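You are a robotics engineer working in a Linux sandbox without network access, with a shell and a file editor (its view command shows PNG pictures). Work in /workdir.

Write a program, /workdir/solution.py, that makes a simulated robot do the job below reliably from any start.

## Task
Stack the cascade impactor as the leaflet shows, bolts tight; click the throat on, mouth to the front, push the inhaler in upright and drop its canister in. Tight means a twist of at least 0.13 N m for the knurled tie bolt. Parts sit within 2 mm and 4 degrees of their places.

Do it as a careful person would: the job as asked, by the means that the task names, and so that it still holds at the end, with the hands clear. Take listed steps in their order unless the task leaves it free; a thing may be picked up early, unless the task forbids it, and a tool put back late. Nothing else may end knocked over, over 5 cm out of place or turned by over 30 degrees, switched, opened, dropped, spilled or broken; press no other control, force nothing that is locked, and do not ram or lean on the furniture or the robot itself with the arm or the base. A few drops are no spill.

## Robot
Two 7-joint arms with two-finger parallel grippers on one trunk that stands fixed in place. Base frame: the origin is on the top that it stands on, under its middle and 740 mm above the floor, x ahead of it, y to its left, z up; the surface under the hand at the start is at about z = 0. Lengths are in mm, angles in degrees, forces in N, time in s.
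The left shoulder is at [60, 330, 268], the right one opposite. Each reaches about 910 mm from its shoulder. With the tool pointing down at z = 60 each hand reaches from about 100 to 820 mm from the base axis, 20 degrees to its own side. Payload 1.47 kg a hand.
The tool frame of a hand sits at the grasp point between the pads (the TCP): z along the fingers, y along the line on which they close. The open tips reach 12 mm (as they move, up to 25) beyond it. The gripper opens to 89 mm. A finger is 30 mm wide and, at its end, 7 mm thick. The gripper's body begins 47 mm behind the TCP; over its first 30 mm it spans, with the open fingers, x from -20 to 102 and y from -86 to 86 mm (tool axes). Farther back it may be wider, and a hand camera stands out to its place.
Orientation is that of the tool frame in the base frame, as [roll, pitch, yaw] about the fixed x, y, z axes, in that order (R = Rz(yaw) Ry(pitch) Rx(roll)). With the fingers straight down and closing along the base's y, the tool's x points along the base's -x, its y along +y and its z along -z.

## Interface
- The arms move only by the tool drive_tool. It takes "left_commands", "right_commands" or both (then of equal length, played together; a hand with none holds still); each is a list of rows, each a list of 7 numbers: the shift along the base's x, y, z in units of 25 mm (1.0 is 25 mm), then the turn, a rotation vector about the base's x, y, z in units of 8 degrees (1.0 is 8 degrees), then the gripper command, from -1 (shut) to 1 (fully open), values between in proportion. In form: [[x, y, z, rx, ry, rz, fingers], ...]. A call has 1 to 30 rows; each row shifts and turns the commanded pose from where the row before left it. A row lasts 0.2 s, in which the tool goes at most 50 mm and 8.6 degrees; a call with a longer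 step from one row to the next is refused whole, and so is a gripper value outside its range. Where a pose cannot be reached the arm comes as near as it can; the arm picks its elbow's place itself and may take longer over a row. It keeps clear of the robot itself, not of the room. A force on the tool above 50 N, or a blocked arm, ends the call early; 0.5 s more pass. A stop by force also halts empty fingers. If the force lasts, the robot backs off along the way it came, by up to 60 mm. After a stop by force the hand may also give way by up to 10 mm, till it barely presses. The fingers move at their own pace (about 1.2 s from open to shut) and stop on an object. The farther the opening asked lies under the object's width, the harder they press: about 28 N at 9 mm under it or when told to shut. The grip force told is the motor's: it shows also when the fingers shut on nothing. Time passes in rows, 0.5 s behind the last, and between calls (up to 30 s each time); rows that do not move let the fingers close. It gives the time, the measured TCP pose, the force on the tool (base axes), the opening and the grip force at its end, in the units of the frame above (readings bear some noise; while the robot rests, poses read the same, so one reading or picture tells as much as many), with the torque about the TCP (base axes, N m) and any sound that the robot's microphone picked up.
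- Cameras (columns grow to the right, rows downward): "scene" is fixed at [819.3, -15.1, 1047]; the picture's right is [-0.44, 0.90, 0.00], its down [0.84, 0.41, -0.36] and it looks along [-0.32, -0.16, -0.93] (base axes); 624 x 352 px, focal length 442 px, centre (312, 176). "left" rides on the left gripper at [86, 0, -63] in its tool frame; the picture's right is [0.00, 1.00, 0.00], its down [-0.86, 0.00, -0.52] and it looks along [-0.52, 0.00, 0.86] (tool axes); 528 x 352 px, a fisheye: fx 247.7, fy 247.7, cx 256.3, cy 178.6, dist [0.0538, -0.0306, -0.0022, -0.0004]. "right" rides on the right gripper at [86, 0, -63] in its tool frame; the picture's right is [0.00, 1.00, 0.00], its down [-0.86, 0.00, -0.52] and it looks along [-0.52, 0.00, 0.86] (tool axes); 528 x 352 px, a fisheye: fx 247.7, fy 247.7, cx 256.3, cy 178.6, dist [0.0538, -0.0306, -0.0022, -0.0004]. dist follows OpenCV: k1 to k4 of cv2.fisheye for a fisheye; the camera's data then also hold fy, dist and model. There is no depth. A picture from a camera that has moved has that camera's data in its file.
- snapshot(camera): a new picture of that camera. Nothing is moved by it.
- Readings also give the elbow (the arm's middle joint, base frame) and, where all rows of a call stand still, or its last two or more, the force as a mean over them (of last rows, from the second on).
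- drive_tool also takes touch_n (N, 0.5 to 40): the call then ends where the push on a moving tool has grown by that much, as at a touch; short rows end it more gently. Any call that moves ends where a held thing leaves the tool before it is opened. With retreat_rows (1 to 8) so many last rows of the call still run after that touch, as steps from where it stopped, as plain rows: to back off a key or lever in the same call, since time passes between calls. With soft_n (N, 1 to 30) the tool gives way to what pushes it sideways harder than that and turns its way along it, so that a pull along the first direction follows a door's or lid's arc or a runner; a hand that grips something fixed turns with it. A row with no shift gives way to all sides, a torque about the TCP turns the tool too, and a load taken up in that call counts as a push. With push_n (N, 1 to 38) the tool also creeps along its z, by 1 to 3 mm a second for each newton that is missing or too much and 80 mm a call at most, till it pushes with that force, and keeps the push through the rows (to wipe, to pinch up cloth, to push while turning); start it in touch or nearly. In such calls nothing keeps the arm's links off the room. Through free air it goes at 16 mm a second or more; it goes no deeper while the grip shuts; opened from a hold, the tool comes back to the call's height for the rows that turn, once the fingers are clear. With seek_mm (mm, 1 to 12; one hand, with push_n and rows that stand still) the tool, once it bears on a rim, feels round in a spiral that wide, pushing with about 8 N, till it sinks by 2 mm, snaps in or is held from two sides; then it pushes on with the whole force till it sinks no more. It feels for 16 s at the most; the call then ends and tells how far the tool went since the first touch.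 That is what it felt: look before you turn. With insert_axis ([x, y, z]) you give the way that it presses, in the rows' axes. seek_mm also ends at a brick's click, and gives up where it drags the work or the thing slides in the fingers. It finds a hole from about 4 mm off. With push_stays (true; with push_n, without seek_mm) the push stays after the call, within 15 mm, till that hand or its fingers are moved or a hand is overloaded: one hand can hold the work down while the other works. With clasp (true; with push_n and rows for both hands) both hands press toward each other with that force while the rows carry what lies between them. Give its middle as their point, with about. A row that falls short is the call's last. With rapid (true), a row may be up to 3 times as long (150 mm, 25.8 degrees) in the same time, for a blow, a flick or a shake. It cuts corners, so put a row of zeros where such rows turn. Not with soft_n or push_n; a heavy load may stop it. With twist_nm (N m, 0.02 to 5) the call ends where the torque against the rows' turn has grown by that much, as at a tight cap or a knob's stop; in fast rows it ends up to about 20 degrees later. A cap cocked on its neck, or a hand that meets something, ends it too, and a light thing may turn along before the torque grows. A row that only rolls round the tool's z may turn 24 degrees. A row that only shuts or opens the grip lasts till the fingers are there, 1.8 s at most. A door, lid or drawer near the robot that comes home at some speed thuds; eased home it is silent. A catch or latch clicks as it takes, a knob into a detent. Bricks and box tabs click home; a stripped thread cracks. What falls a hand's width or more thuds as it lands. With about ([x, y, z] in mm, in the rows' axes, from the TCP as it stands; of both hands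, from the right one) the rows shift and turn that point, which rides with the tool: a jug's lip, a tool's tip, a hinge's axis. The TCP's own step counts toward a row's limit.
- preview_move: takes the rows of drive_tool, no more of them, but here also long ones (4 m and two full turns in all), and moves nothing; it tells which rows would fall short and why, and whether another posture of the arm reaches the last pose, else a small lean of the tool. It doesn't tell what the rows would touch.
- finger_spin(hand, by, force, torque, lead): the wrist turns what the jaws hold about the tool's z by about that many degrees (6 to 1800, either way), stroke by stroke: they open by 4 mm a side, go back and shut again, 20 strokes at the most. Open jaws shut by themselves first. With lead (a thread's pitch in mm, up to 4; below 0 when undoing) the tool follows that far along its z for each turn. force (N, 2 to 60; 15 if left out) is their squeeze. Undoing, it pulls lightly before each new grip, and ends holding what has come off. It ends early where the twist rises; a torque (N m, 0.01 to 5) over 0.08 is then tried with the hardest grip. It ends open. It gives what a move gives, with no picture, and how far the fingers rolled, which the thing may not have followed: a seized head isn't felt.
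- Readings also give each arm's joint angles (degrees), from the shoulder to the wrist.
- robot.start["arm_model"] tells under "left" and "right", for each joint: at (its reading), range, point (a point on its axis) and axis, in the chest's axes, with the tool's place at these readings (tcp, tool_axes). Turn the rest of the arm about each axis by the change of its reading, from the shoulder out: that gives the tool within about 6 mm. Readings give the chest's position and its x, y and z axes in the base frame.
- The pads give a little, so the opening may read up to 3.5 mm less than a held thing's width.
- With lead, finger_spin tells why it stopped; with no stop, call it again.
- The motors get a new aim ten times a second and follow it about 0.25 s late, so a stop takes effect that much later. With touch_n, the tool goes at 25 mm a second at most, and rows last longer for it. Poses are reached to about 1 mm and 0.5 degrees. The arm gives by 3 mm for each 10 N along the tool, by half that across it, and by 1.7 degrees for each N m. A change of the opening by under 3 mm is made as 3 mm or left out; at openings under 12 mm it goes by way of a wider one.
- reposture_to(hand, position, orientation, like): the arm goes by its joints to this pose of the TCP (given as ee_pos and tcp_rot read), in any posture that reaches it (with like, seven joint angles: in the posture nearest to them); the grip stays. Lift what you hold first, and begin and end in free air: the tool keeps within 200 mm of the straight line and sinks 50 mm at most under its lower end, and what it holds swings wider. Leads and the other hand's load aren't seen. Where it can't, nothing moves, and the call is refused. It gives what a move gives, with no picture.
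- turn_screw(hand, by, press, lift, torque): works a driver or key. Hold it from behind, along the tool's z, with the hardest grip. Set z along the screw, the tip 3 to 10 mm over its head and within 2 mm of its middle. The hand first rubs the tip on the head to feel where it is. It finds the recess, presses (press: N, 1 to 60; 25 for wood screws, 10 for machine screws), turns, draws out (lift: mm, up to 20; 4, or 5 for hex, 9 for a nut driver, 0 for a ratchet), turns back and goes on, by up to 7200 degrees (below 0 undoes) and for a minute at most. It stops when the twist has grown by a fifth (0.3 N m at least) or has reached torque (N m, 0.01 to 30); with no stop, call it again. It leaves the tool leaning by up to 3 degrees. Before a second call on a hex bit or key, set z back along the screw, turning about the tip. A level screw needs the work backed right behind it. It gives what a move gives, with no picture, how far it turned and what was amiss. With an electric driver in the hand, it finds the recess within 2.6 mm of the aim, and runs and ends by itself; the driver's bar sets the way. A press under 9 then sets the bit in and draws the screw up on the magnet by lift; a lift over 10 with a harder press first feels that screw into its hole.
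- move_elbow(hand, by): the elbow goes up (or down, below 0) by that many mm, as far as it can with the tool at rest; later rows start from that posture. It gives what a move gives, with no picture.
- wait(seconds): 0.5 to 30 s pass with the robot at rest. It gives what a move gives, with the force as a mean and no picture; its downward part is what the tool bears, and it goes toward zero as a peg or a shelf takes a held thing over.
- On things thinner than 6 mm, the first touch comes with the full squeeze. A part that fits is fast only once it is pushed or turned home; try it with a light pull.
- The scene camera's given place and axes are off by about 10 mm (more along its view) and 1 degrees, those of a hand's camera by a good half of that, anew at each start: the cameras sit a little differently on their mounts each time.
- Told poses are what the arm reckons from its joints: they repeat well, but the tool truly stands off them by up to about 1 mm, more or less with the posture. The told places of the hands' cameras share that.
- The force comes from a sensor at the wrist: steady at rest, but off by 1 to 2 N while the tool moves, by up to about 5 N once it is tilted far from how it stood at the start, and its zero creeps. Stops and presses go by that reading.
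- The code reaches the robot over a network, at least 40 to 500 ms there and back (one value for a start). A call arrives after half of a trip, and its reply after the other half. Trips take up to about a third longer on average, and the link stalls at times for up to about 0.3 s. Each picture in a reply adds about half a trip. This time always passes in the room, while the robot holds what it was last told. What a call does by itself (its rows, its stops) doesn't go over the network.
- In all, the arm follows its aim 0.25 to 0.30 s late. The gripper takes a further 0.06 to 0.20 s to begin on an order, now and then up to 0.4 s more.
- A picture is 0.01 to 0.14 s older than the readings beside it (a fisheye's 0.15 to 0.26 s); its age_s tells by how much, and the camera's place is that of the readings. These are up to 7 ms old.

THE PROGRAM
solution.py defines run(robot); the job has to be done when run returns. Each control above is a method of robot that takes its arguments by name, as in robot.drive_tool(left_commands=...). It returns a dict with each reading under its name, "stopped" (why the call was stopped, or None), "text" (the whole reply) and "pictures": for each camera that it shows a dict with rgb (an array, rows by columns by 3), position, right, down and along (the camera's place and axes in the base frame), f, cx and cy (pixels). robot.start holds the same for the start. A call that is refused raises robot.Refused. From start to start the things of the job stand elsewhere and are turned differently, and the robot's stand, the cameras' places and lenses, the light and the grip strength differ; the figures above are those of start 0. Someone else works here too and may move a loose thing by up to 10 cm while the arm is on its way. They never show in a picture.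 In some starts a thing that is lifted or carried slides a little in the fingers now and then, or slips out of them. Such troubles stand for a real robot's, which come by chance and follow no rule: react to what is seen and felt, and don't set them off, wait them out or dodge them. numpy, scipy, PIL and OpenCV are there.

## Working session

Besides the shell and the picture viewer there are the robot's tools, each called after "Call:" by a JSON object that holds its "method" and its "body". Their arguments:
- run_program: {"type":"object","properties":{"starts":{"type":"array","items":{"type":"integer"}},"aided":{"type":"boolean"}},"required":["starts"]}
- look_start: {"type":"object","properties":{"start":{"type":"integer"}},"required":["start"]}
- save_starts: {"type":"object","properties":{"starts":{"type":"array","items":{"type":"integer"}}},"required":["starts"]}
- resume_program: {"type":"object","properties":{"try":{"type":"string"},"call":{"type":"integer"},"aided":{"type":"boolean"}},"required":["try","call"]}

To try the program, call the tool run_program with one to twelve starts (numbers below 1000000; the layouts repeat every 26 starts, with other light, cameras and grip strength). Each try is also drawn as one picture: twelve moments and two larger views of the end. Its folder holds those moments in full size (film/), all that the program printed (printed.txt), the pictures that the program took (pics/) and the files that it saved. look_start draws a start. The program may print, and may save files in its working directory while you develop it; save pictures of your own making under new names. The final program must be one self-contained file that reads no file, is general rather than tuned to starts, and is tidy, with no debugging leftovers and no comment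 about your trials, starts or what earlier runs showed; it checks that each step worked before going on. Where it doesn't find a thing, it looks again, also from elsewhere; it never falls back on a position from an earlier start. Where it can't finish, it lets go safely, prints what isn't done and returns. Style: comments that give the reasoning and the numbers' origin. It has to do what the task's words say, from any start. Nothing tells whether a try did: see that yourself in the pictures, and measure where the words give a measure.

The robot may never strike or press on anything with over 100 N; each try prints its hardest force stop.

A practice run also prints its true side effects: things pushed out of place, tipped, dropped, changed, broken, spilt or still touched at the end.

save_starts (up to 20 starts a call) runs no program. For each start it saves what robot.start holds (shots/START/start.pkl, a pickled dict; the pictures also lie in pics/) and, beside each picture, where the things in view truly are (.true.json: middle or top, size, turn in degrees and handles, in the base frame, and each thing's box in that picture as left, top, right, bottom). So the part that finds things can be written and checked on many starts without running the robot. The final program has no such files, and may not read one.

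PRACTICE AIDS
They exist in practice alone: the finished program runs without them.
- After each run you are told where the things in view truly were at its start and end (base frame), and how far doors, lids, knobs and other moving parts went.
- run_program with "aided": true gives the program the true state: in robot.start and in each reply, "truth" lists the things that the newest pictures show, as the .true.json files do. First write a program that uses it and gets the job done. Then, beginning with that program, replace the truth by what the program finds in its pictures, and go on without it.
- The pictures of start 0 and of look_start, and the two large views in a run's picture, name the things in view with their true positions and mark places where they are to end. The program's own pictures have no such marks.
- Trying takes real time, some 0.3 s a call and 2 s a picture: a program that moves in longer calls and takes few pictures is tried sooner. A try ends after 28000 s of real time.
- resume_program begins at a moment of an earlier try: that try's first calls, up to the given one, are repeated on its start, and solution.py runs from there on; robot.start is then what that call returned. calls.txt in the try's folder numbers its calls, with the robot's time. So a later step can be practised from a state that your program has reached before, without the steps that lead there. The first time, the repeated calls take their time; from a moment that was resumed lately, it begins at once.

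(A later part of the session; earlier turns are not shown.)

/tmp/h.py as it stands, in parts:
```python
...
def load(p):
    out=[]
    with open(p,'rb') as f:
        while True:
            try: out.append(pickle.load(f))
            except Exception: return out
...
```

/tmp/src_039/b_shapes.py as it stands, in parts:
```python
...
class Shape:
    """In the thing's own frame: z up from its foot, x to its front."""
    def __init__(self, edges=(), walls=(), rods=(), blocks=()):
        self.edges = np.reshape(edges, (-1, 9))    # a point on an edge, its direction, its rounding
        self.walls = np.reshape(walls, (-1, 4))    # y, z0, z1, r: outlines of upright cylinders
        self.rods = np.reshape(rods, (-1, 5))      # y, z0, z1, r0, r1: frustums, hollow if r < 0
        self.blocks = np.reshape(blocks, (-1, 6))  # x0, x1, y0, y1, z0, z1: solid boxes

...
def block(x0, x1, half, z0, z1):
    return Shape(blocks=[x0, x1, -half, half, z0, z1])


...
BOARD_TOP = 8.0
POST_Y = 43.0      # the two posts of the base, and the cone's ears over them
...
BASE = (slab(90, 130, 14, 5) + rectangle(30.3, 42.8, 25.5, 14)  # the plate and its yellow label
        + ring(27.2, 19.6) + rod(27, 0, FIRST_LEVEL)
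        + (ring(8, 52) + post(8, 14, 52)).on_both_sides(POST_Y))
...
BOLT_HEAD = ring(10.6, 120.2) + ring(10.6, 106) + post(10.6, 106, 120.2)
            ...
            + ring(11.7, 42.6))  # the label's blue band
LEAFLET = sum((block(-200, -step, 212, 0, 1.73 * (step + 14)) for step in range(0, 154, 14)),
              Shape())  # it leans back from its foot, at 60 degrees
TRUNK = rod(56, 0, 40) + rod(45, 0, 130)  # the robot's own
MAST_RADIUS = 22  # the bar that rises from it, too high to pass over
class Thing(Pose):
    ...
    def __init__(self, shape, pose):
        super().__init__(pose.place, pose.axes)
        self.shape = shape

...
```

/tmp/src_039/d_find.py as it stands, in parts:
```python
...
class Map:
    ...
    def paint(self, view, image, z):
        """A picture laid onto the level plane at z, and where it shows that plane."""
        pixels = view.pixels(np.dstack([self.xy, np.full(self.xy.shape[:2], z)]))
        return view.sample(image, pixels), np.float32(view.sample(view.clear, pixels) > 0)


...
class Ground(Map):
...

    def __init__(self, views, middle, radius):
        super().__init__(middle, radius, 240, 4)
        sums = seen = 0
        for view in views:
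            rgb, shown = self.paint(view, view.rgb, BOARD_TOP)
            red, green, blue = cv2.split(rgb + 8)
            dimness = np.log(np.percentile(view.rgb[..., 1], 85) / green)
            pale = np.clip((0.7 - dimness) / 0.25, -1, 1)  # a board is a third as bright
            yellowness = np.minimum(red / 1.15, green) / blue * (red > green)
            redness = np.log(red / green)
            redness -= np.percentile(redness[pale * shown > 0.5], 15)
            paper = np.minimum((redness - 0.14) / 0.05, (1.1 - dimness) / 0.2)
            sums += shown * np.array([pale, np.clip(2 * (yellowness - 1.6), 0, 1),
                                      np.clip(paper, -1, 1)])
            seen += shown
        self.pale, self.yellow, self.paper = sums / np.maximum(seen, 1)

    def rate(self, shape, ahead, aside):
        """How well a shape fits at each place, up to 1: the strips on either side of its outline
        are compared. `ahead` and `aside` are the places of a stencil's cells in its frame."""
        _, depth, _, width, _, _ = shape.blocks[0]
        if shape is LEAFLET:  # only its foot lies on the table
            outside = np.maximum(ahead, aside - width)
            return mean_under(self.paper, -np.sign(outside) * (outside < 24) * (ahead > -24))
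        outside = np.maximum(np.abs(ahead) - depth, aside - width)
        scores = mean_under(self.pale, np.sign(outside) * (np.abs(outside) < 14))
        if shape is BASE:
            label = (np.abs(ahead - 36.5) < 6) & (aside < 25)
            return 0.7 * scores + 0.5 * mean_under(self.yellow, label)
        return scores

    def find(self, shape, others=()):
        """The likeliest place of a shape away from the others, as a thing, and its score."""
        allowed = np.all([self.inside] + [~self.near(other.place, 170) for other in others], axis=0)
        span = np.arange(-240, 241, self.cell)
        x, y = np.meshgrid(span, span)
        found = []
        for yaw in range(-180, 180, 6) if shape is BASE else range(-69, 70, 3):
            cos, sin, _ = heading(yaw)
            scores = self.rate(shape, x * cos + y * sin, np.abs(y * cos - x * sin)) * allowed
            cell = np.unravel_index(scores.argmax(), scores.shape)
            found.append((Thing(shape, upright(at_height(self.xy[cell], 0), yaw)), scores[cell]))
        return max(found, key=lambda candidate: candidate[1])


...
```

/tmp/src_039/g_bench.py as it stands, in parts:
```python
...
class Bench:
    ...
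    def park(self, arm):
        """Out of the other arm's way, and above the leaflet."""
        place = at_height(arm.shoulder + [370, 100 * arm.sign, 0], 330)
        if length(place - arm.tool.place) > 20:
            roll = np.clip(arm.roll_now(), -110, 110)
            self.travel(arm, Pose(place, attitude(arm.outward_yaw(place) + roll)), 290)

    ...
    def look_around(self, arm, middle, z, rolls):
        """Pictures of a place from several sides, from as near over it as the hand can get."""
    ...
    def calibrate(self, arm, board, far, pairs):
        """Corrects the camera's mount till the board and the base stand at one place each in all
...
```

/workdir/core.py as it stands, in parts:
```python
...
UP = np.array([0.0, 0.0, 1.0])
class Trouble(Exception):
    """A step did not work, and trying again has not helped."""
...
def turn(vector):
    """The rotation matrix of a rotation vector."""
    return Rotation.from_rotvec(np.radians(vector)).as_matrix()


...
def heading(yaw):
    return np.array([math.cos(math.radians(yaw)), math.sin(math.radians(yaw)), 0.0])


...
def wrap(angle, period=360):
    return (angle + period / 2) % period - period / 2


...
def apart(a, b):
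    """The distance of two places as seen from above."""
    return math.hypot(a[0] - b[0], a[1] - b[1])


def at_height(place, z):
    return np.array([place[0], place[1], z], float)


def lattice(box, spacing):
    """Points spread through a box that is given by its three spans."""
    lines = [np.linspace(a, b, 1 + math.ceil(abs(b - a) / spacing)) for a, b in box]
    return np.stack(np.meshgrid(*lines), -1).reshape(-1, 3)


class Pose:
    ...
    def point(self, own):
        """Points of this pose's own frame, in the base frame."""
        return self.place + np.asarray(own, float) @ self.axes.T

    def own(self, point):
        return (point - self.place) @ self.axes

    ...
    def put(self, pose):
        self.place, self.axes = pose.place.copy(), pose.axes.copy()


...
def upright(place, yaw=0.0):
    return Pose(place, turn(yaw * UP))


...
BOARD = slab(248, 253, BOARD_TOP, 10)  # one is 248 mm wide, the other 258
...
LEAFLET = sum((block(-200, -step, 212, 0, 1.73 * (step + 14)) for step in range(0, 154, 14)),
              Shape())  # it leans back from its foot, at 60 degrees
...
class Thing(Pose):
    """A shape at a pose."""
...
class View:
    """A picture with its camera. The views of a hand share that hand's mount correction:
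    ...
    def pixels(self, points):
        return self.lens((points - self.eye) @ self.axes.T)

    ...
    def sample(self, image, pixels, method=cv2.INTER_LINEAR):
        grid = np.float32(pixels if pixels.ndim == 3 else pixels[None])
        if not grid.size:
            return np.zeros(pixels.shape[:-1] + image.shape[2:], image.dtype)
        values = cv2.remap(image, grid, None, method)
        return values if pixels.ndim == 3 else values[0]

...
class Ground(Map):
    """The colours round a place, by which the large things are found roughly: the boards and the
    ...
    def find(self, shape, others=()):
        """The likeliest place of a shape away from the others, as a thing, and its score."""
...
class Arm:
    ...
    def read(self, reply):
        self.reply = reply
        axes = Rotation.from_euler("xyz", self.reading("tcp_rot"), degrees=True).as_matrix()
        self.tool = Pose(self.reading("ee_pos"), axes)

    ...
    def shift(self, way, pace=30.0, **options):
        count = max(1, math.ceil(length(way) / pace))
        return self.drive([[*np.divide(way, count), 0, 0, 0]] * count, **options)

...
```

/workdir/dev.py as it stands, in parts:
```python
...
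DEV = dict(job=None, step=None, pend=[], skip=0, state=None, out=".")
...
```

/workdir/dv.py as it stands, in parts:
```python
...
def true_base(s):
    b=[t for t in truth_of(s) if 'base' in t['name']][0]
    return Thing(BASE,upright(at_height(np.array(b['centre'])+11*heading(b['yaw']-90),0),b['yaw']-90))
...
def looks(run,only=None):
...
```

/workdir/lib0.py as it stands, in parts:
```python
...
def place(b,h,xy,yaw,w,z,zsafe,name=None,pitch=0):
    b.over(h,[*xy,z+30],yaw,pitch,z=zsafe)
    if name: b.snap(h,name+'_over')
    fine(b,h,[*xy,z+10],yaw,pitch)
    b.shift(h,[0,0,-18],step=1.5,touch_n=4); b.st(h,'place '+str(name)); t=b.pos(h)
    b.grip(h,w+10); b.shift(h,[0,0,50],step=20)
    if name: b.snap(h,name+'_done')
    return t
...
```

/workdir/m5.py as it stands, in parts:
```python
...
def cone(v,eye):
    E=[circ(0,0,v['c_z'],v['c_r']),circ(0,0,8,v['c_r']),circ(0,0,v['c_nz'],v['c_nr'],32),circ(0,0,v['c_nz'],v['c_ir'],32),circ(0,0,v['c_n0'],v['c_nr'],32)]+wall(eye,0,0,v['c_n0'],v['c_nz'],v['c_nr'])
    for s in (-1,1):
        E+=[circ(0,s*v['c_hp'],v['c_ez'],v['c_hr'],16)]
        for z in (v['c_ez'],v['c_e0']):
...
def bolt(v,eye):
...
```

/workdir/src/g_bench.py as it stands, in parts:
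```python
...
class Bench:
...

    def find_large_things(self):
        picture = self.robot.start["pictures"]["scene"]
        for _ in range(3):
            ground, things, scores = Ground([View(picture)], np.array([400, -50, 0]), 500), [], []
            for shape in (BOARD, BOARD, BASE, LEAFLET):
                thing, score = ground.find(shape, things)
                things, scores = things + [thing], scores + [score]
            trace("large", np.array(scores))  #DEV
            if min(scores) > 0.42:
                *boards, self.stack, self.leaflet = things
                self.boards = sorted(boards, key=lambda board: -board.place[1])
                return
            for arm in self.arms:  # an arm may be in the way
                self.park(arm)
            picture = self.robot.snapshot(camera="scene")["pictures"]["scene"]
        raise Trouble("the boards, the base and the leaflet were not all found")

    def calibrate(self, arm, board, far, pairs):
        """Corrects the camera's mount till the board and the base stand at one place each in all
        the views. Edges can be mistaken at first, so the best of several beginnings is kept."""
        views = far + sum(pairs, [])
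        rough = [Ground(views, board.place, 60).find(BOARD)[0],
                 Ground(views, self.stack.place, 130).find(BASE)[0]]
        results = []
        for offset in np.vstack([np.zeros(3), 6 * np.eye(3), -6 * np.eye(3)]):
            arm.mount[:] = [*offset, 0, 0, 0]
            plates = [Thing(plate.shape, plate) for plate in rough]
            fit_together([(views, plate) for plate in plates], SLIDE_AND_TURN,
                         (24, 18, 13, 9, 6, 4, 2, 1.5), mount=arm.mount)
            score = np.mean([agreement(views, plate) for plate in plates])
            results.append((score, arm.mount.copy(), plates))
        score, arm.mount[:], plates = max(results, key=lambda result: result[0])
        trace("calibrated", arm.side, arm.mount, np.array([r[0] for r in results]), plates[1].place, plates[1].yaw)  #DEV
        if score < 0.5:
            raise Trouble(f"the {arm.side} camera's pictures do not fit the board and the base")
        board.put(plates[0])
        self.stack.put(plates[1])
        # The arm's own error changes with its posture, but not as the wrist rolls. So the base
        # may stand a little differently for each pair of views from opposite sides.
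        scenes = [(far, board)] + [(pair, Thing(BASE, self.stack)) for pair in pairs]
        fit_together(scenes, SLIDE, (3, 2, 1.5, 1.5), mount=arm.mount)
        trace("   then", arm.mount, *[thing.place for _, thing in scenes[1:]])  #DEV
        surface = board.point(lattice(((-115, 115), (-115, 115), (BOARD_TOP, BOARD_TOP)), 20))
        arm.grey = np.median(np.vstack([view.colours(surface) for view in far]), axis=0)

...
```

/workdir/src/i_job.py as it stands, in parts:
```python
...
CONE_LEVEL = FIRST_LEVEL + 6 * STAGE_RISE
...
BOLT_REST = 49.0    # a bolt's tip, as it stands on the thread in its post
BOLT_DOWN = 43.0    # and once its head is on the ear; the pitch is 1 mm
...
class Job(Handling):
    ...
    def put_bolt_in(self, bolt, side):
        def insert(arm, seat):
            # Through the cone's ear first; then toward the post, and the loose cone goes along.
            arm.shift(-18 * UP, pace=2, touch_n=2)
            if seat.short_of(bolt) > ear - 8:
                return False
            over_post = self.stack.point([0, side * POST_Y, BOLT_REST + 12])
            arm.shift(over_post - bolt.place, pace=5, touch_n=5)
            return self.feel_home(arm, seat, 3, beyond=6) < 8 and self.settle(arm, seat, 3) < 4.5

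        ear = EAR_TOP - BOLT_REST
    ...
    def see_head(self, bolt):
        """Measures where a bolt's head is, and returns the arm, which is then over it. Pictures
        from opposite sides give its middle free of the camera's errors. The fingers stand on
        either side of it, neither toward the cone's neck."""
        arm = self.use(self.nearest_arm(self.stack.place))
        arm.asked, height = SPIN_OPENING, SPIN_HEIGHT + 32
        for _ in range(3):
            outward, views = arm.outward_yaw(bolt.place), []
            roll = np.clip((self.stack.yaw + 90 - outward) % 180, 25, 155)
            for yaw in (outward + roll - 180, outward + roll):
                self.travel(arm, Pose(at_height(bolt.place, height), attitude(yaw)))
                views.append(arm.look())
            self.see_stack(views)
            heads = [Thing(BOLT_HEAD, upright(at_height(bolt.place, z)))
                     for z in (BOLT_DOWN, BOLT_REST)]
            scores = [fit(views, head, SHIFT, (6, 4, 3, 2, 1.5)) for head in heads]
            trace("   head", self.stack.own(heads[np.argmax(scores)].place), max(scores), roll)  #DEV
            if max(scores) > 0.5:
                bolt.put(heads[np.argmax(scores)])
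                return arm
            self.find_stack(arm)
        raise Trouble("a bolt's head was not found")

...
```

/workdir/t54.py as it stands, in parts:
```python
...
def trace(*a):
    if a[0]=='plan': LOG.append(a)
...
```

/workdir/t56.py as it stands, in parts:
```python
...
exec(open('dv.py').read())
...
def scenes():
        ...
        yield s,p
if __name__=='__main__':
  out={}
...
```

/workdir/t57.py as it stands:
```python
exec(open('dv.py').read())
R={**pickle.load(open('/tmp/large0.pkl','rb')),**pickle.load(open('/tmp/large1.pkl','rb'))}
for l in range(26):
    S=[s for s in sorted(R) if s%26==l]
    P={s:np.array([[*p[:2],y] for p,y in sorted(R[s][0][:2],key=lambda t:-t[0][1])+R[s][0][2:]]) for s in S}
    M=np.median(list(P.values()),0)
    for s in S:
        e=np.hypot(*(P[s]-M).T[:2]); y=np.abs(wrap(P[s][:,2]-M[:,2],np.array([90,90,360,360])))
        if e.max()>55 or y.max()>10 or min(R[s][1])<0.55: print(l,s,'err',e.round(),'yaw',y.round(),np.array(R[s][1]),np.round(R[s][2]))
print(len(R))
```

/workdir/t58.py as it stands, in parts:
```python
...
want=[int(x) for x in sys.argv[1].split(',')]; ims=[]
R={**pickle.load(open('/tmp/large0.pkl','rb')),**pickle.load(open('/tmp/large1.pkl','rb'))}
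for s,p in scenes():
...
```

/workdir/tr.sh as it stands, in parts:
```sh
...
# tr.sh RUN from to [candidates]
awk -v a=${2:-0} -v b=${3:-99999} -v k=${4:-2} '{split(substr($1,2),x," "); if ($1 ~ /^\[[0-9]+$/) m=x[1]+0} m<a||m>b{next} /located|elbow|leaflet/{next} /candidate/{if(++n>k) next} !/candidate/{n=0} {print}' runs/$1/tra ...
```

View /workdir/v/a.png

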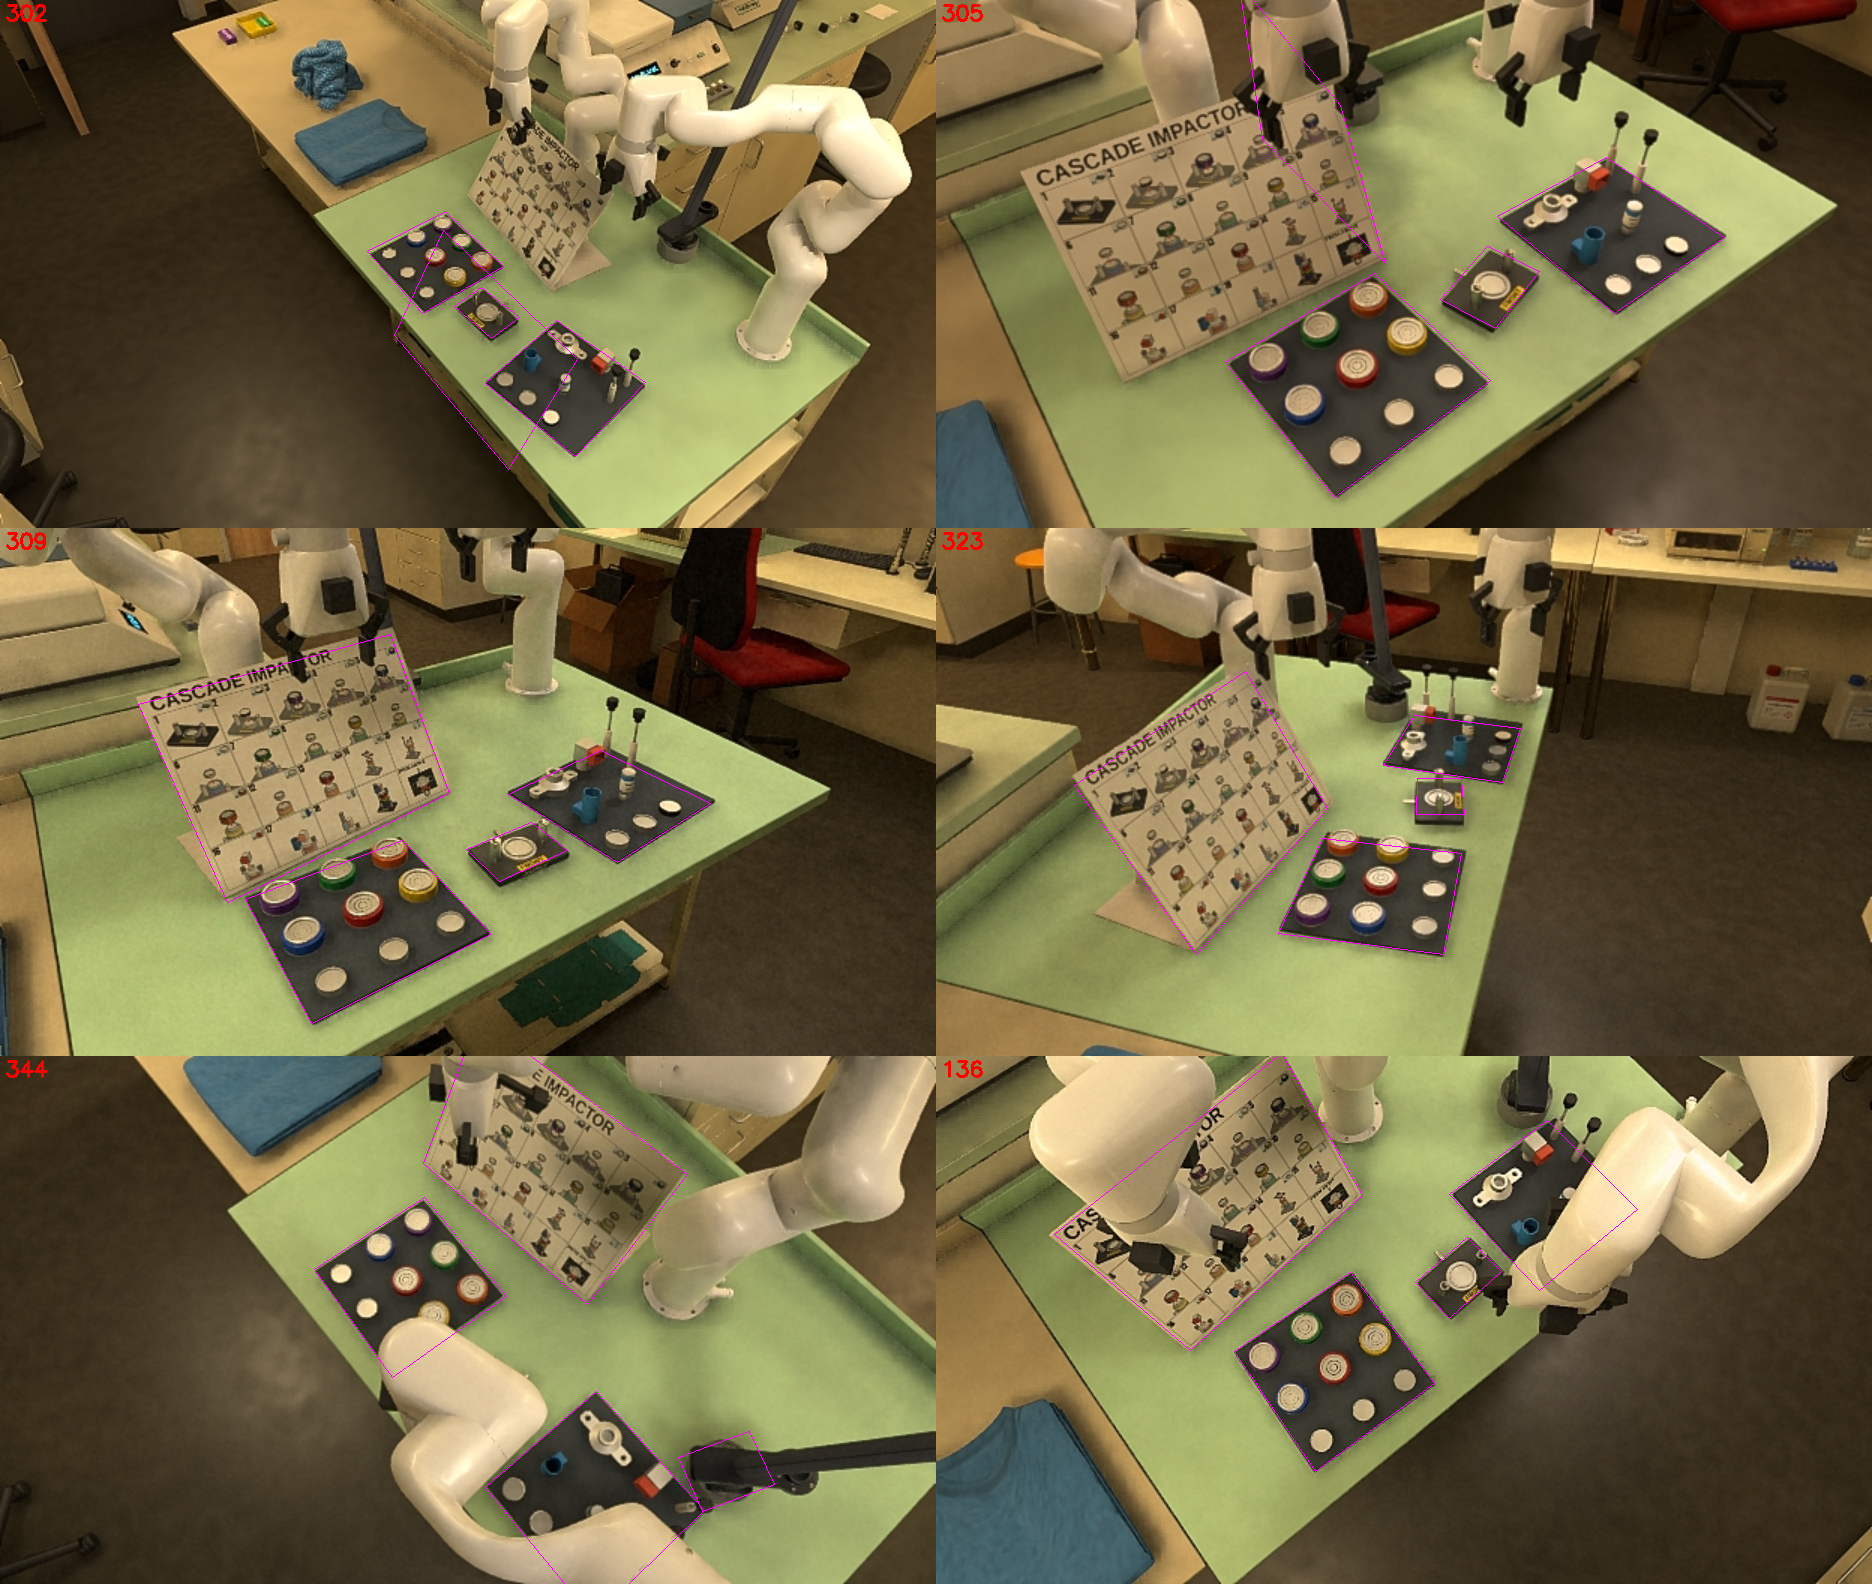

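```bash
cd /workdir; cat > t59.py <<'E'
exec(open('t56.py').read().split("if __name__")[0])
R={**pickle.load(open('/tmp/large0.pkl','rb')),**pickle.load(open('/tmp/large1.pkl','rb'))}
out={}
for s,p in sorted(scenes(),key=lambda x:(x[0]%26,x[0]))[int(sys.argv[1])::2]:
    v=View(p); g=Ground([v],np.array([400,-50,0]),500)
    things=[Thing(BOARD,upright(*t)) for t in R[s][0][:3]]; feet=[]
    for _ in range(5): feet.append(g.find(LEAFLET,things+[f for f,_ in feet]))
    out[s]=([(f.place,f.yaw,x) for f,x in feet],np.float16(g.paper),v.eye)
pickle.dump(out,open(f'/tmp/feet{sys.argv[1]}.pkl','wb'))
E
export OMP_NUM_THREADS=1; time (python3 t59.py 0 & python3 t59.py 1; wait)
cat > t60.py <<'E'
exec(open('dv.py').read())
F={**pickle.load(open('/tmp/feet0.pkl','rb')),**pickle.load(open('/tmp/feet1.pkl','rb'))}
def paper_at(paper,eye,P):
    Q=eye+(P-eye)*(eye[2]-8)/(eye[2]-P[:,2:])
    c=np.float32((Q[:,:2]-[400-740,-50-740])/4)
    return cv2.remap(np.float32(paper),c[None],None,cv2.INTER_LINEAR)[0]
SL=turn([0,-30,0])
def face(y0,y1,z0,z1): return lattice(((0,0),(y0,y1),(z0,z1)),10)@SL.T
inner=face(-190,190,10,280); si=np.vstack([face(-200,-170,10,280),face(170,200,10,280)]); so=np.vstack([face(-255,-225,10,280),face(225,255,10,280)])
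rows=[]
for l in range(26):
    S=[s for s in sorted(F) if s%26==l]; M=np.median([F[s][0][0][0] for s in S],0)
    for s in S:
        feet,paper,eye=F[s]; T=[];
        for pl,y,x in feet:
            t=upright(pl,y); a,b,c=[paper_at(paper,eye,t.point(P)).mean() for P in (inner,si,so)]
            T.append((apart(pl,M)<80,x,a,(b-c)/2))
        rows.append((s,np.array(T,float)))
for name,w in (('foot',(1,0,0)),('+face',(1,.5,0)),('+sides',(1,0,1)),('all',(1,.5,1)),('all2',(1,.3,.6)),('all3',(1,1,1))):
    m=[]
    for s,T in rows:
        sc=T[:,1:]@w; ok=T[:,0]>0
        m.append((round(sc[ok].max()-sc[~ok].max(),2) if ok.any() else -9,s))
    print(name,[(float(a),b) for a,b in sorted(m)[:8]])
print('rank of true',np.bincount([int(T[:,0].argmax()) for s,T in rows]))
for s,T in rows:
    if s in (210,302,305,4,109,105): print(s); print(T)
E
python3 t60.py
```

```text
foot [(-0.08, 210), (-0.06, 302), (-0.01, 305), (0.0, 320), (0.02, 309), (0.02, 329), (0.03, 109), (0.04, 18)]
+face [(-0.08, 210), (0.0, 305), (0.06, 7), (0.08, 377), (0.1, 354), (0.11, 107), (0.11, 372), (0.12, 309)]
+sides [(-0.18, 24), (-0.18, 210), (-0.04, 377), (0.1, 343), (0.3, 336), (0.31, 366), (0.41, 9), (0.43, 333)]
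all [(-0.2, 24), (-0.19, 210), (0.09, 343), (0.12, 377), (0.35, 336), (0.4, 366), (0.48, 22), (0.49, 321)]
all2 [(-0.14, 210), (-0.06, 24), (0.11, 377), (0.15, 343), (0.27, 336), (0.35, 366), (0.39, 305), (0.4, 217)]
all3 [(-0.22, 24), (-0.2, 210), (0.09, 343), (0.11, 377), (0.33, 366), (0.39, 336), (0.41, 321), (0.51, 22)]
rank of true [126   2   1]
105
[[ 1.    0.76  0.79  0.4 ]
 [ 0.    0.71 -0.4  -0.14]
 [ 0.    0.69 -0.5  -0.05]
 [ 0.    0.57  0.47 -0.01]
 [ 0.    0.52 -0.56 -0.08]]
210
[[ 0.    0.85  0.36  0.  ]
 [ 0.    0.84  0.74  0.13]
 [ 1.    0.77  0.72  0.02]
 [ 0.    0.59  0.49 -0.17]
 [ 0.    0.36 -0.6  -0.01]]
4
[[ 1.    0.94  0.83  0.86]
 [ 0.    0.83  0.57  0.09]
 [ 0.    0.71  0.19 -0.02]
 [ 0.    0.55  0.13  0.  ]
 [ 0.    0.52  0.27  0.16]]
109
[[ 1.    0.86  0.79  0.91]
 [ 0.    0.83  0.43 -0.02]
 [ 0.    0.66  0.53  0.11]
 [ 0.    0.53  0.1  -0.36]
 [ 0.    0.45  0.34  0.02]]
302
[[ 0.    0.88 -0.55  0.05]
 [ 1.    0.82  0.83  0.57]
 [ 0.    0.74 -0.67  0.01]
 [ 0.    0.59 -0.54  0.11]
 [ 0.    0.56  0.47  0.1 ]]
305
[[ 0.    0.84  0.81  0.14]
 [ 1.    0.82  0.84  0.8 ]
 [ 0.    0.61  0.55 -0.03]
 [ 0.    0.58  0.68  0.23]
 [ 0.    0.44 -0.64 -0.03]]
real	2m49.241s
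user	5m19.481s
sys	0m1.035s
```

```bash
cd /workdir; cat > t60.py <<'E'
exec(open('dv.py').read())
F={**pickle.load(open('/tmp/feet0.pkl','rb')),**pickle.load(open('/tmp/feet1.pkl','rb'))}
def paper_at(paper,eye,P):
    Q=eye+(P-eye)*(eye[2]-8)/(eye[2]-P[:,2:])
    c=np.float32((Q[:,:2]-[400-740,-50-740])/4)
    return cv2.remap(paper,c[None],None,cv2.INTER_LINEAR)[0]
SL=turn([0,-30,0])
def face(y0,y1,z0,z1): return lattice(((0,0),(y0,y1),(z0,z1)),10)@SL.T
W=float(sys.argv[1])
si=np.vstack([face(-212,-212+W,10,280),face(212-W,212,10,280)]); so=np.vstack([face(-212-W,-212,10,280),face(212,212+W,10,280)])
rows=[]
for l in range(26):
    S=[s for s in sorted(F) if s%26==l]; M=np.median([F[s][0][0][0] for s in S],0); B=[];A=[]
    for s in S:
        feet,paper,eye=F[s]; T=[]; paper=np.float32(paper); PL=[]
        for pl,y,x in feet:
            best=[]
            for d in range(-100,101,10):
                t=upright(pl+d*heading(y+90),y); b,c=[paper_at(paper,eye,t.point(P)).mean() for P in (si,so)]
                best.append(((b-c)/2,d,t.place))
            c,d,p=max(best,key=lambda b:b[0]); PL.append(p)
            T.append((apart(pl,M)<80,x,c,d))
        T=np.array(T,float); rows.append((s,T)); i=T[:,0].argmax(); B.append(PL[i][1]); A.append(feet[i][0][1])
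    print(l,'y spread before %.0f after %.0f'%(np.ptp(A),np.ptp(B)),end='; ')
print()
for name,w in (('foot',(1,0,0)),('sides',(0,1,0)),('+sides',(1,1,0))):
    m=[]
    for s,T in rows:
        sc=T[:,1:]@w; ok=T[:,0]>0
        m.append((round(sc[ok].max()-sc[~ok].max(),2) if ok.any() else -9,s))
    print(name,[(float(a),b) for a,b in sorted(m)[:8]])
print('true sides',np.sort([T[T[:,0].argmax(),2] for s,T in rows])[:10],'false',np.sort([T[T[:,0]==0,2].max() for s,T in rows])[-10:])
for s,T in rows:
    if s in (210,24,377): print(s); print(T)
E
python3 t60.py 40
```

```text
0 y spread before 32 after 34; 1 y spread before 48 after 38; 2 y spread before 76 after 88; 3 y spread before 16 after 22; 4 y spread before 28 after 28; 5 y spread before 88 after 48; 6 y spread before 16 after 18; 7 y spread before 36 after 46; 8 y spread before 24 after 34; 9 y spread before 36 after 18; 10 y spread before 68 after 68; 11 y spread before 20 after 20; 12 y spread before 12 after 20; 13 y spread before 72 after 40; 14 y spread before 32 after 32; 15 y spread before 32 after 62; 16 y spread before 64 after 84; 17 y spread before 20 after 30; 18 y spread before 44 after 44; 19 y spread before 52 after 26; 20 y spread before 44 after 34; 21 y spread before 32 after 22; 22 y spread before 24 after 16; 23 y spread before 44 after 54; 24 y spread before 60 after 50; 25 y spread before 36 after 32; 
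foot [(-0.08, 210), (-0.06, 302), (-0.01, 305), (0.0, 320), (0.02, 309), (0.02, 329), (0.03, 109), (0.04, 18)]
sides [(-0.07, 24), (-0.02, 377), (0.0, 366), (0.03, 22), (0.03, 336), (0.04, 343), (0.07, 15), (0.07, 111)]
+sides [(0.09, 24), (0.19, 336), (0.19, 366), (0.25, 210), (0.25, 377), (0.27, 320), (0.27, 343), (0.34, 22)]
true sides [0.17 0.21 0.24 0.24 0.25 0.26 0.26 0.28 0.28 0.29] false [0.29 0.29 0.29 0.31 0.32 0.33 0.34 0.35 0.4  0.52]
210
[[   0.      0.85    0.02 -100.  ]
 [   0.      0.84    0.13  -30.  ]
 [   1.      0.77    0.59  -50.  ]
 [   0.      0.59    0.52  100.  ]
 [   0.      0.36    0.02  -80.  ]]
377
[[  1.     0.66   0.32 -50.  ]
 [  0.     0.58   0.16 -40.  ]
 [  0.     0.36   0.05 -10.  ]
 [  0.     0.33   0.35   0.  ]
 [  0.     0.27   0.16 -40.  ]]
24
[[  1.     0.75   0.17  30.  ]
 [  0.     0.64   0.06 -30.  ]
 [  0.     0.59   0.25   0.  ]
 [  0.     0.35   0.17  20.  ]
 [  0.     0.33   0.22  90.  ]]
```

```bash
cd /workdir; cp -r src /tmp/src_046; python3 - <<'E'
import re
p='src/d_find.py'; s=open(p).read()
a=s.index("    def __init__(self, views, middle, radius):\n        super().__init__(middle, radius, 240, 4)")
b=s.index("    def rate(self, shape, ahead, aside):")
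s=s[:a]+'''    def __init__(self, views, middle, radius):
        super().__init__(middle, radius, 240, 4)
        self.papers, sums, seen = {}, 0, 0
        for view in views:
            red, green, blue = cv2.split(view.rgb + 8)
            dimness = np.log(np.percentile(view.rgb[..., 1], 85) / green)
            pale = np.clip((0.7 - dimness) / 0.25, -1, 1)  # a board is a third as bright
            yellowness = np.minimum(red / 1.15, green) / blue * (red > green)
            yellow = np.clip(2 * (yellowness - 1.6), 0, 1)
            redness = np.log(red / green)
            redness -= np.percentile(redness[pale > 0.5], 15)  # the table's counts as none
            paper = np.clip(np.minimum((redness - 0.14) / 0.05, (1.1 - dimness) / 0.2), -1, 1)
            colours, shown = self.paint(view, np.dstack([pale, yellow, paper]), BOARD_TOP)
            sums, seen = sums + shown * np.moveaxis(colours, 2, 0), seen + shown
            self.papers[view] = paper * view.clear
        self.pale, self.yellow, self.paper = sums / np.maximum(seen, 1)

'''+s[b:]
s=s.replace('''    def find(self, shape, others=()):''','''    def rate_sides(self, places, yaw):
        """How well the leaflet's leaning sides fit, up to 1, with its foot at each place."""
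        strips = lattice(((0, 0), (-242, 242), (20, 280)), 20)
        strips = strips[np.abs(strips[:, 1]) > LEAFLET_HALF - 40]
        points = np.pad(places, ((0, 0), (0, 1)))[:, None] + strips @ (turn(yaw * UP) @ LEANING).T
        paper = np.mean([view.sample(paper, view.pixels(points))
                         for view, paper in self.papers.items()], axis=0)
        return paper @ np.sign(LEAFLET_HALF - np.abs(strips[:, 1])) / len(strips)

    def find(self, shape, others=()):''')
s=s.replace('''            cell = np.unravel_index(scores.argmax(), scores.shape)
            found.append((Thing(shape, upright(at_height(self.xy[cell], 0), yaw)), scores[cell]))''','''            if shape is LEAFLET:  # from afar, any of its edges may pass for its foot
                scores[scores > 0.4] += 0.6 * self.rate_sides(self.xy[scores > 0.4], yaw)
            cell = np.unravel_index(scores.argmax(), scores.shape)
            found.append((Thing(shape, upright(at_height(self.xy[cell], 0), yaw)), scores[cell]))''')
open(p,'w').write(s)
p='src/b_shapes.py'; s=open(p).read()
s=s.replace('''LEAFLET = sum((block(-200, -step, 212, 0, 1.73 * (step + 14)) for step in range(0, 154, 14)),
              Shape())  # it leans back from its foot, at 60 degrees
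''','''LEAFLET_HALF, LEANING = 212, turn([0, -30, 0])  # it leans back from its foot
LEAFLET = sum((block(-200, -step, LEAFLET_HALF, 0, 1.73 * (step + 14))
               for step in range(0, 154, 14)), Shape())
''')
open(p,'w').write(s)

p='src/g_bench.py'; s=open(p).read()
a=s.index("    def find_large_things(self):"); b=s.index("    def calibrate(")
s=s[:a]+'''    def overviews(self):
        """Pictures of the whole table: the fixed camera's, then its next with the arms out of the
        way, and at last the hands' own from above the leaflet's height."""
        yield [View(self.robot.start["pictures"]["scene"])]
        for arm in self.arms:
            self.park(arm)
        yield [View(self.robot.snapshot(camera="scene")["pictures"]["scene"])]
        yield [view for arm in self.arms
               for view in self.look_around(arm, (480, 200 * arm.sign), 330, (-110, 0, 110))]

    def find_large_things(self):
        for views in self.overviews():
            ground, things, scores = Ground(views, np.array([400, -50, 0]), 500), [], []
            for shape in (BOARD, BOARD, BASE, LEAFLET):
                thing, score = ground.find(shape, things)
                things, scores = things + [thing], scores + [score]
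            trace("large", np.array(scores), *[np.r_[t.place[:2], t.yaw] for t in things])  #DEV
            if DEV.get("hands only") and len(views) == 1: continue  #DEV
            if min(scores) > 0.42:
                *boards, self.stack, self.leaflet = things
                self.boards = sorted(boards, key=lambda board: -board.place[1])
                return
        raise Trouble("the boards, the base and the leaflet were not all found")

'''+s[b:]
open(p,'w').write(s)

p='src/i_job.py'; s=open(p).read()
s=s.replace('''            arm.shift(over_post - bolt.place, pace=5, touch_n=5)
''','''            arm.shift(over_post - bolt.place, pace=5, touch_n=5)
            self.cone.put(self.stack @ upright(CONE_LEVEL * UP))
''')
s=s.replace('''            heads = [Thing(BOLT_HEAD, upright(at_height(bolt.place, z)))
                     for z in (BOLT_DOWN, BOLT_REST)]
''','''            post = [0, math.copysign(POST_Y, self.stack.own(bolt.place)[1]), 0]
            heads = [Thing(BOLT_HEAD, self.stack @ upright(post + way))  # a loose bolt may lean
                     for way in lattice(((-4, 4), (-4, 4), (BOLT_DOWN, BOLT_REST)), 6)]
''')
open(p,'w').write(s)
E
./build.sh; cat build.sh; export OMP_NUM_THREADS=1; time (python3 t56.py 0 & python3 t56.py 1; wait); python3 t57.py
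```

```text
#!/bin/bash
# build.sh [RUN N]: core.py (with dev lines), solution.py (dev harness, resuming at the step that begins at call N); build.sh final: the clean program
cd /workdir; cat src/[a-y]_*.py > core.py
if [ "$1" = final ]; then grep -v '#DEV' core.py > solution.py; else cat core.py dev.py > solution.py; [ -n "$1" ] && sed -i "s|^RESUME = None|RESUME = ('/workdir/runs/$1', $2)|" solution.py; fi; true
2 366 err [ 8. 19.  7. 90.] yaw [3. 0. 0. 3.] [0.71 0.56 0.92 0.87] [901. 524. 712.]
3 107 err [ 0.  6.  8. 12.] yaw [0. 0. 6. 0.] [0.78 0.55 0.77 1.32] [ 955. -683.  741.]
6 136 err [24. 20.  8. 24.] yaw [0. 0. 0. 0.] [0.86 0.36 0.73 1.24] [ 708. -162. 1006.]
6 318 err [ 4.  4. 18.  0.] yaw [0. 0. 0. 0.] [0.81 0.41 1.   1.33] [ 717. -178.  994.]
6 344 err [  9.  12. 430.  14.] yaw [  0.   0. 138.   0.] [0.6  0.46 0.32 1.14] [ 405.  119. 1037.]
6 370 err [8. 9. 8. 6.] yaw [0. 0. 0. 0.] [0.68 0.54 0.65 1.11] [1133.  -75.  670.]
9 347 err [14.  4. 14.  8.] yaw [0. 0. 0. 0.] [0.68 0.52 0.89 1.34] [1006. -510.  823.]
11 323 err [45. 24. 56. 32.] yaw [3. 3. 0. 0.] [0.57 0.47 0.58 1.11] [1342. -710.  779.]
11 349 err [17.  9. 17. 18.] yaw [3. 0. 0. 0.] [0.73 0.46 0.92 1.2 ] [ 710. -138. 1043.]
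12 350 err [0. 4. 6. 8.] yaw [0. 0. 0. 0.] [0.7  0.55 0.86 1.03] [754. 464. 800.]
14 222 err [ 9. 10.  9. 15.] yaw [1. 0. 3. 2.] [0.66 0.55 0.97 1.16] [ 807.   34. 1042.]
16 354 err [33. 25. 26. 35.] yaw [0. 0. 0. 0.] [0.65 0.54 0.81 1.36] [ 979. -674.  693.]
17 303 err [4. 2. 4. 3.] yaw [0. 0. 3. 0.] [0.62 0.55 0.82 0.94] [989. 622. 652.]
23 101 err [0. 0. 0. 0.] yaw [0. 0. 0. 3.] [0.68 0.47 0.79 1.2 ] [ 888. -566.  834.]
23 309 err [ 6.  9. 13. 14.] yaw [0. 0. 0. 3.] [0.7  0.45 0.72 1.23] [1126. -560.  622.]
25 25 err [11.  8. 16. 10.] yaw [0. 0. 0. 0.] [0.71 0.55 0.83 1.21] [1013. -654.  723.]
129
real	3m7.291s
user	5m51.112s
sys	0m1.463s
```

```bash
cd /workdir; cat > t61.py <<'E'
# Ground in the hands' survey views, against the traces
exec(open('dv.py').read())
import glob,re
for d in sorted(glob.glob('runs/04[6]_start*')+glob.glob('runs/03[79]_start*'))[int(sys.argv[1])::2]:
    run=d[5:]
    try: T=open(d+'/trace.txt').read(); L=looks(run,range(60))
    except Exception as e: continue
    lf=re.findall(r'leaflet \[(.*?)\] (\S+) \[(.*?)\] (\S+) (\S+)',T)
    if len(lf)<2: continue
    s=int(run.split('start')[1]); b=true_base(s); row=run[4:]
    for side,l in zip(('left','right'),lf):
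        vs=[v for v in L.values() if v.side==side][:7]; pl=np.array(l[0].split(),float)
        t,x=Ground(vs[:3],pl,50).find(LEAFLET); t2,x2=Ground(vs,b.place+[20,-20,0],130).find(BASE)
        t3,x3=Ground(vs,np.mean([v.tool.place for v in vs[:3]],0),60).find(BOARD)
        row+=f" | {side} old {l[2].replace(' ','')[:-2]} {float(l[3]):.0f} {l[4]} new {t.place[0]:.0f} {t.place[1]:.0f} {t.yaw:.0f} {x:.2f} base {apart(t2.place,b.place):.0f} {wrap(t2.yaw-b.yaw):.0f} {x2:.2f} bd {x3:.2f}"
    print(row,flush=True)
E
export OMP_NUM_THREADS=1; (python3 t61.py 0 & python3 t61.py 1; wait); python3 t58.py 366,24
```

```text
start107 | left old 326.-324. 0 0.80 new 326 -324 0 0.93 base 3 -1 0.90 bd 0.61 | right old 330.-328. 0 0.86 new 330 -324 0 0.97 base 3 -1 0.80 bd 0.78
start108 | left old 338.-360. 0 0.76 new 342 -356 0 0.89 base 3 -1 0.85 bd 0.64 | right old 342.-356. 0 0.82 new 342 -356 0 0.91 base 3 -1 0.75 bd 0.70
start109 | left old 334.-296. -6 0.68 new 334 -296 -6 0.85 base 3 -1 0.90 bd 0.65 | right old 334.-300. -6 0.76 new 334 -300 -6 0.94 base 3 -1 0.84 bd 0.73
start111 | left old 330.-376. -3 0.79 new 330 -376 -3 0.86 base 3 0 0.87 bd 0.68 | right old 334.-380. -3 0.81 new 334 -380 -3 0.94 base 3 0 0.86 bd 0.70
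start105 | left old 354.-292. -3 0.79 new 354 -292 -3 0.88 base 3 -1 0.88 bd 0.64 | right old 354.-296. -3 0.80 new 354 -292 -3 0.97 base 3 -1 0.83 bd 0.74
start111 | left old 330.-376. -3 0.80 new 330 -376 -3 0.87 base 3 0 0.87 bd 0.68 | right old 334.-380. -3 0.80 new 334 -380 -3 0.94 base 3 0 0.86 bd 0.70
start136 | left old 394.-420. 51 0.84 new 390 -416 51 0.87 base 3 0 0.83 bd 0.65 | right old 386.-416. 51 0.87 new 386 -416 51 1.03 base 3 0 0.88 bd 0.69
start141 | left old 398.-416. 36 0.70 new 390 -404 36 0.72 base 3 1 0.83 bd 0.63 | right old 410.-432. 36 0.81 new 414 -436 36 1.02 base 3 1 0.87 bd 0.69
start217 | left old 354.-308. 0 0.84 new 354 -308 0 0.92 base 3 -3 0.86 bd 0.65 | right old 354.-312. 0 0.81 new 354 -308 0 0.98 base 3 3 0.79 bd 0.75
start216 | left old 350.-372. -6 0.76 new 350 -368 -6 0.85 base 3 1 0.82 bd 0.70 | right old 350.-380. -6 0.79 new 350 -384 -6 0.95 base 3 1 0.86 bd 0.77
start218 | left old 358.-304. 0 0.87 new 358 -300 0 0.96 base 3 -2 0.86 bd 0.68 | right old 362.-304. 0 0.86 new 362 -304 0 1.03 base 3 -2 0.86 bd 0.76
start220 | left old 342.-288. 6 0.79 new 342 -288 6 0.89 base 3 0 0.86 bd 0.67 | right old 346.-296. 6 0.78 new 346 -292 6 0.93 base 3 0 0.86 bd 0.75
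start221 | left old 346.-304. 3 0.75 new 346 -304 3 0.86 base 3 2 0.84 bd 0.65 | right old 346.-308. 3 0.81 new 346 -304 3 0.92 base 3 2 0.80 bd 0.65
start222 | left old 342.-376. -3 0.79 new 342 -364 0 0.87 base 3 -3 0.88 bd 0.64 | right old 342.-372. 0 0.81 new 342 -368 0 0.95 base 3 3 0.80 bd 0.73
start223 | left old 330.-336. 0 0.89 new 330 -336 0 0.97 base 3 -1 0.88 bd 0.67 | right old 330.-336. 0 0.87 new 330 -332 0 1.02 base 3 -1 0.82 bd 0.72
```

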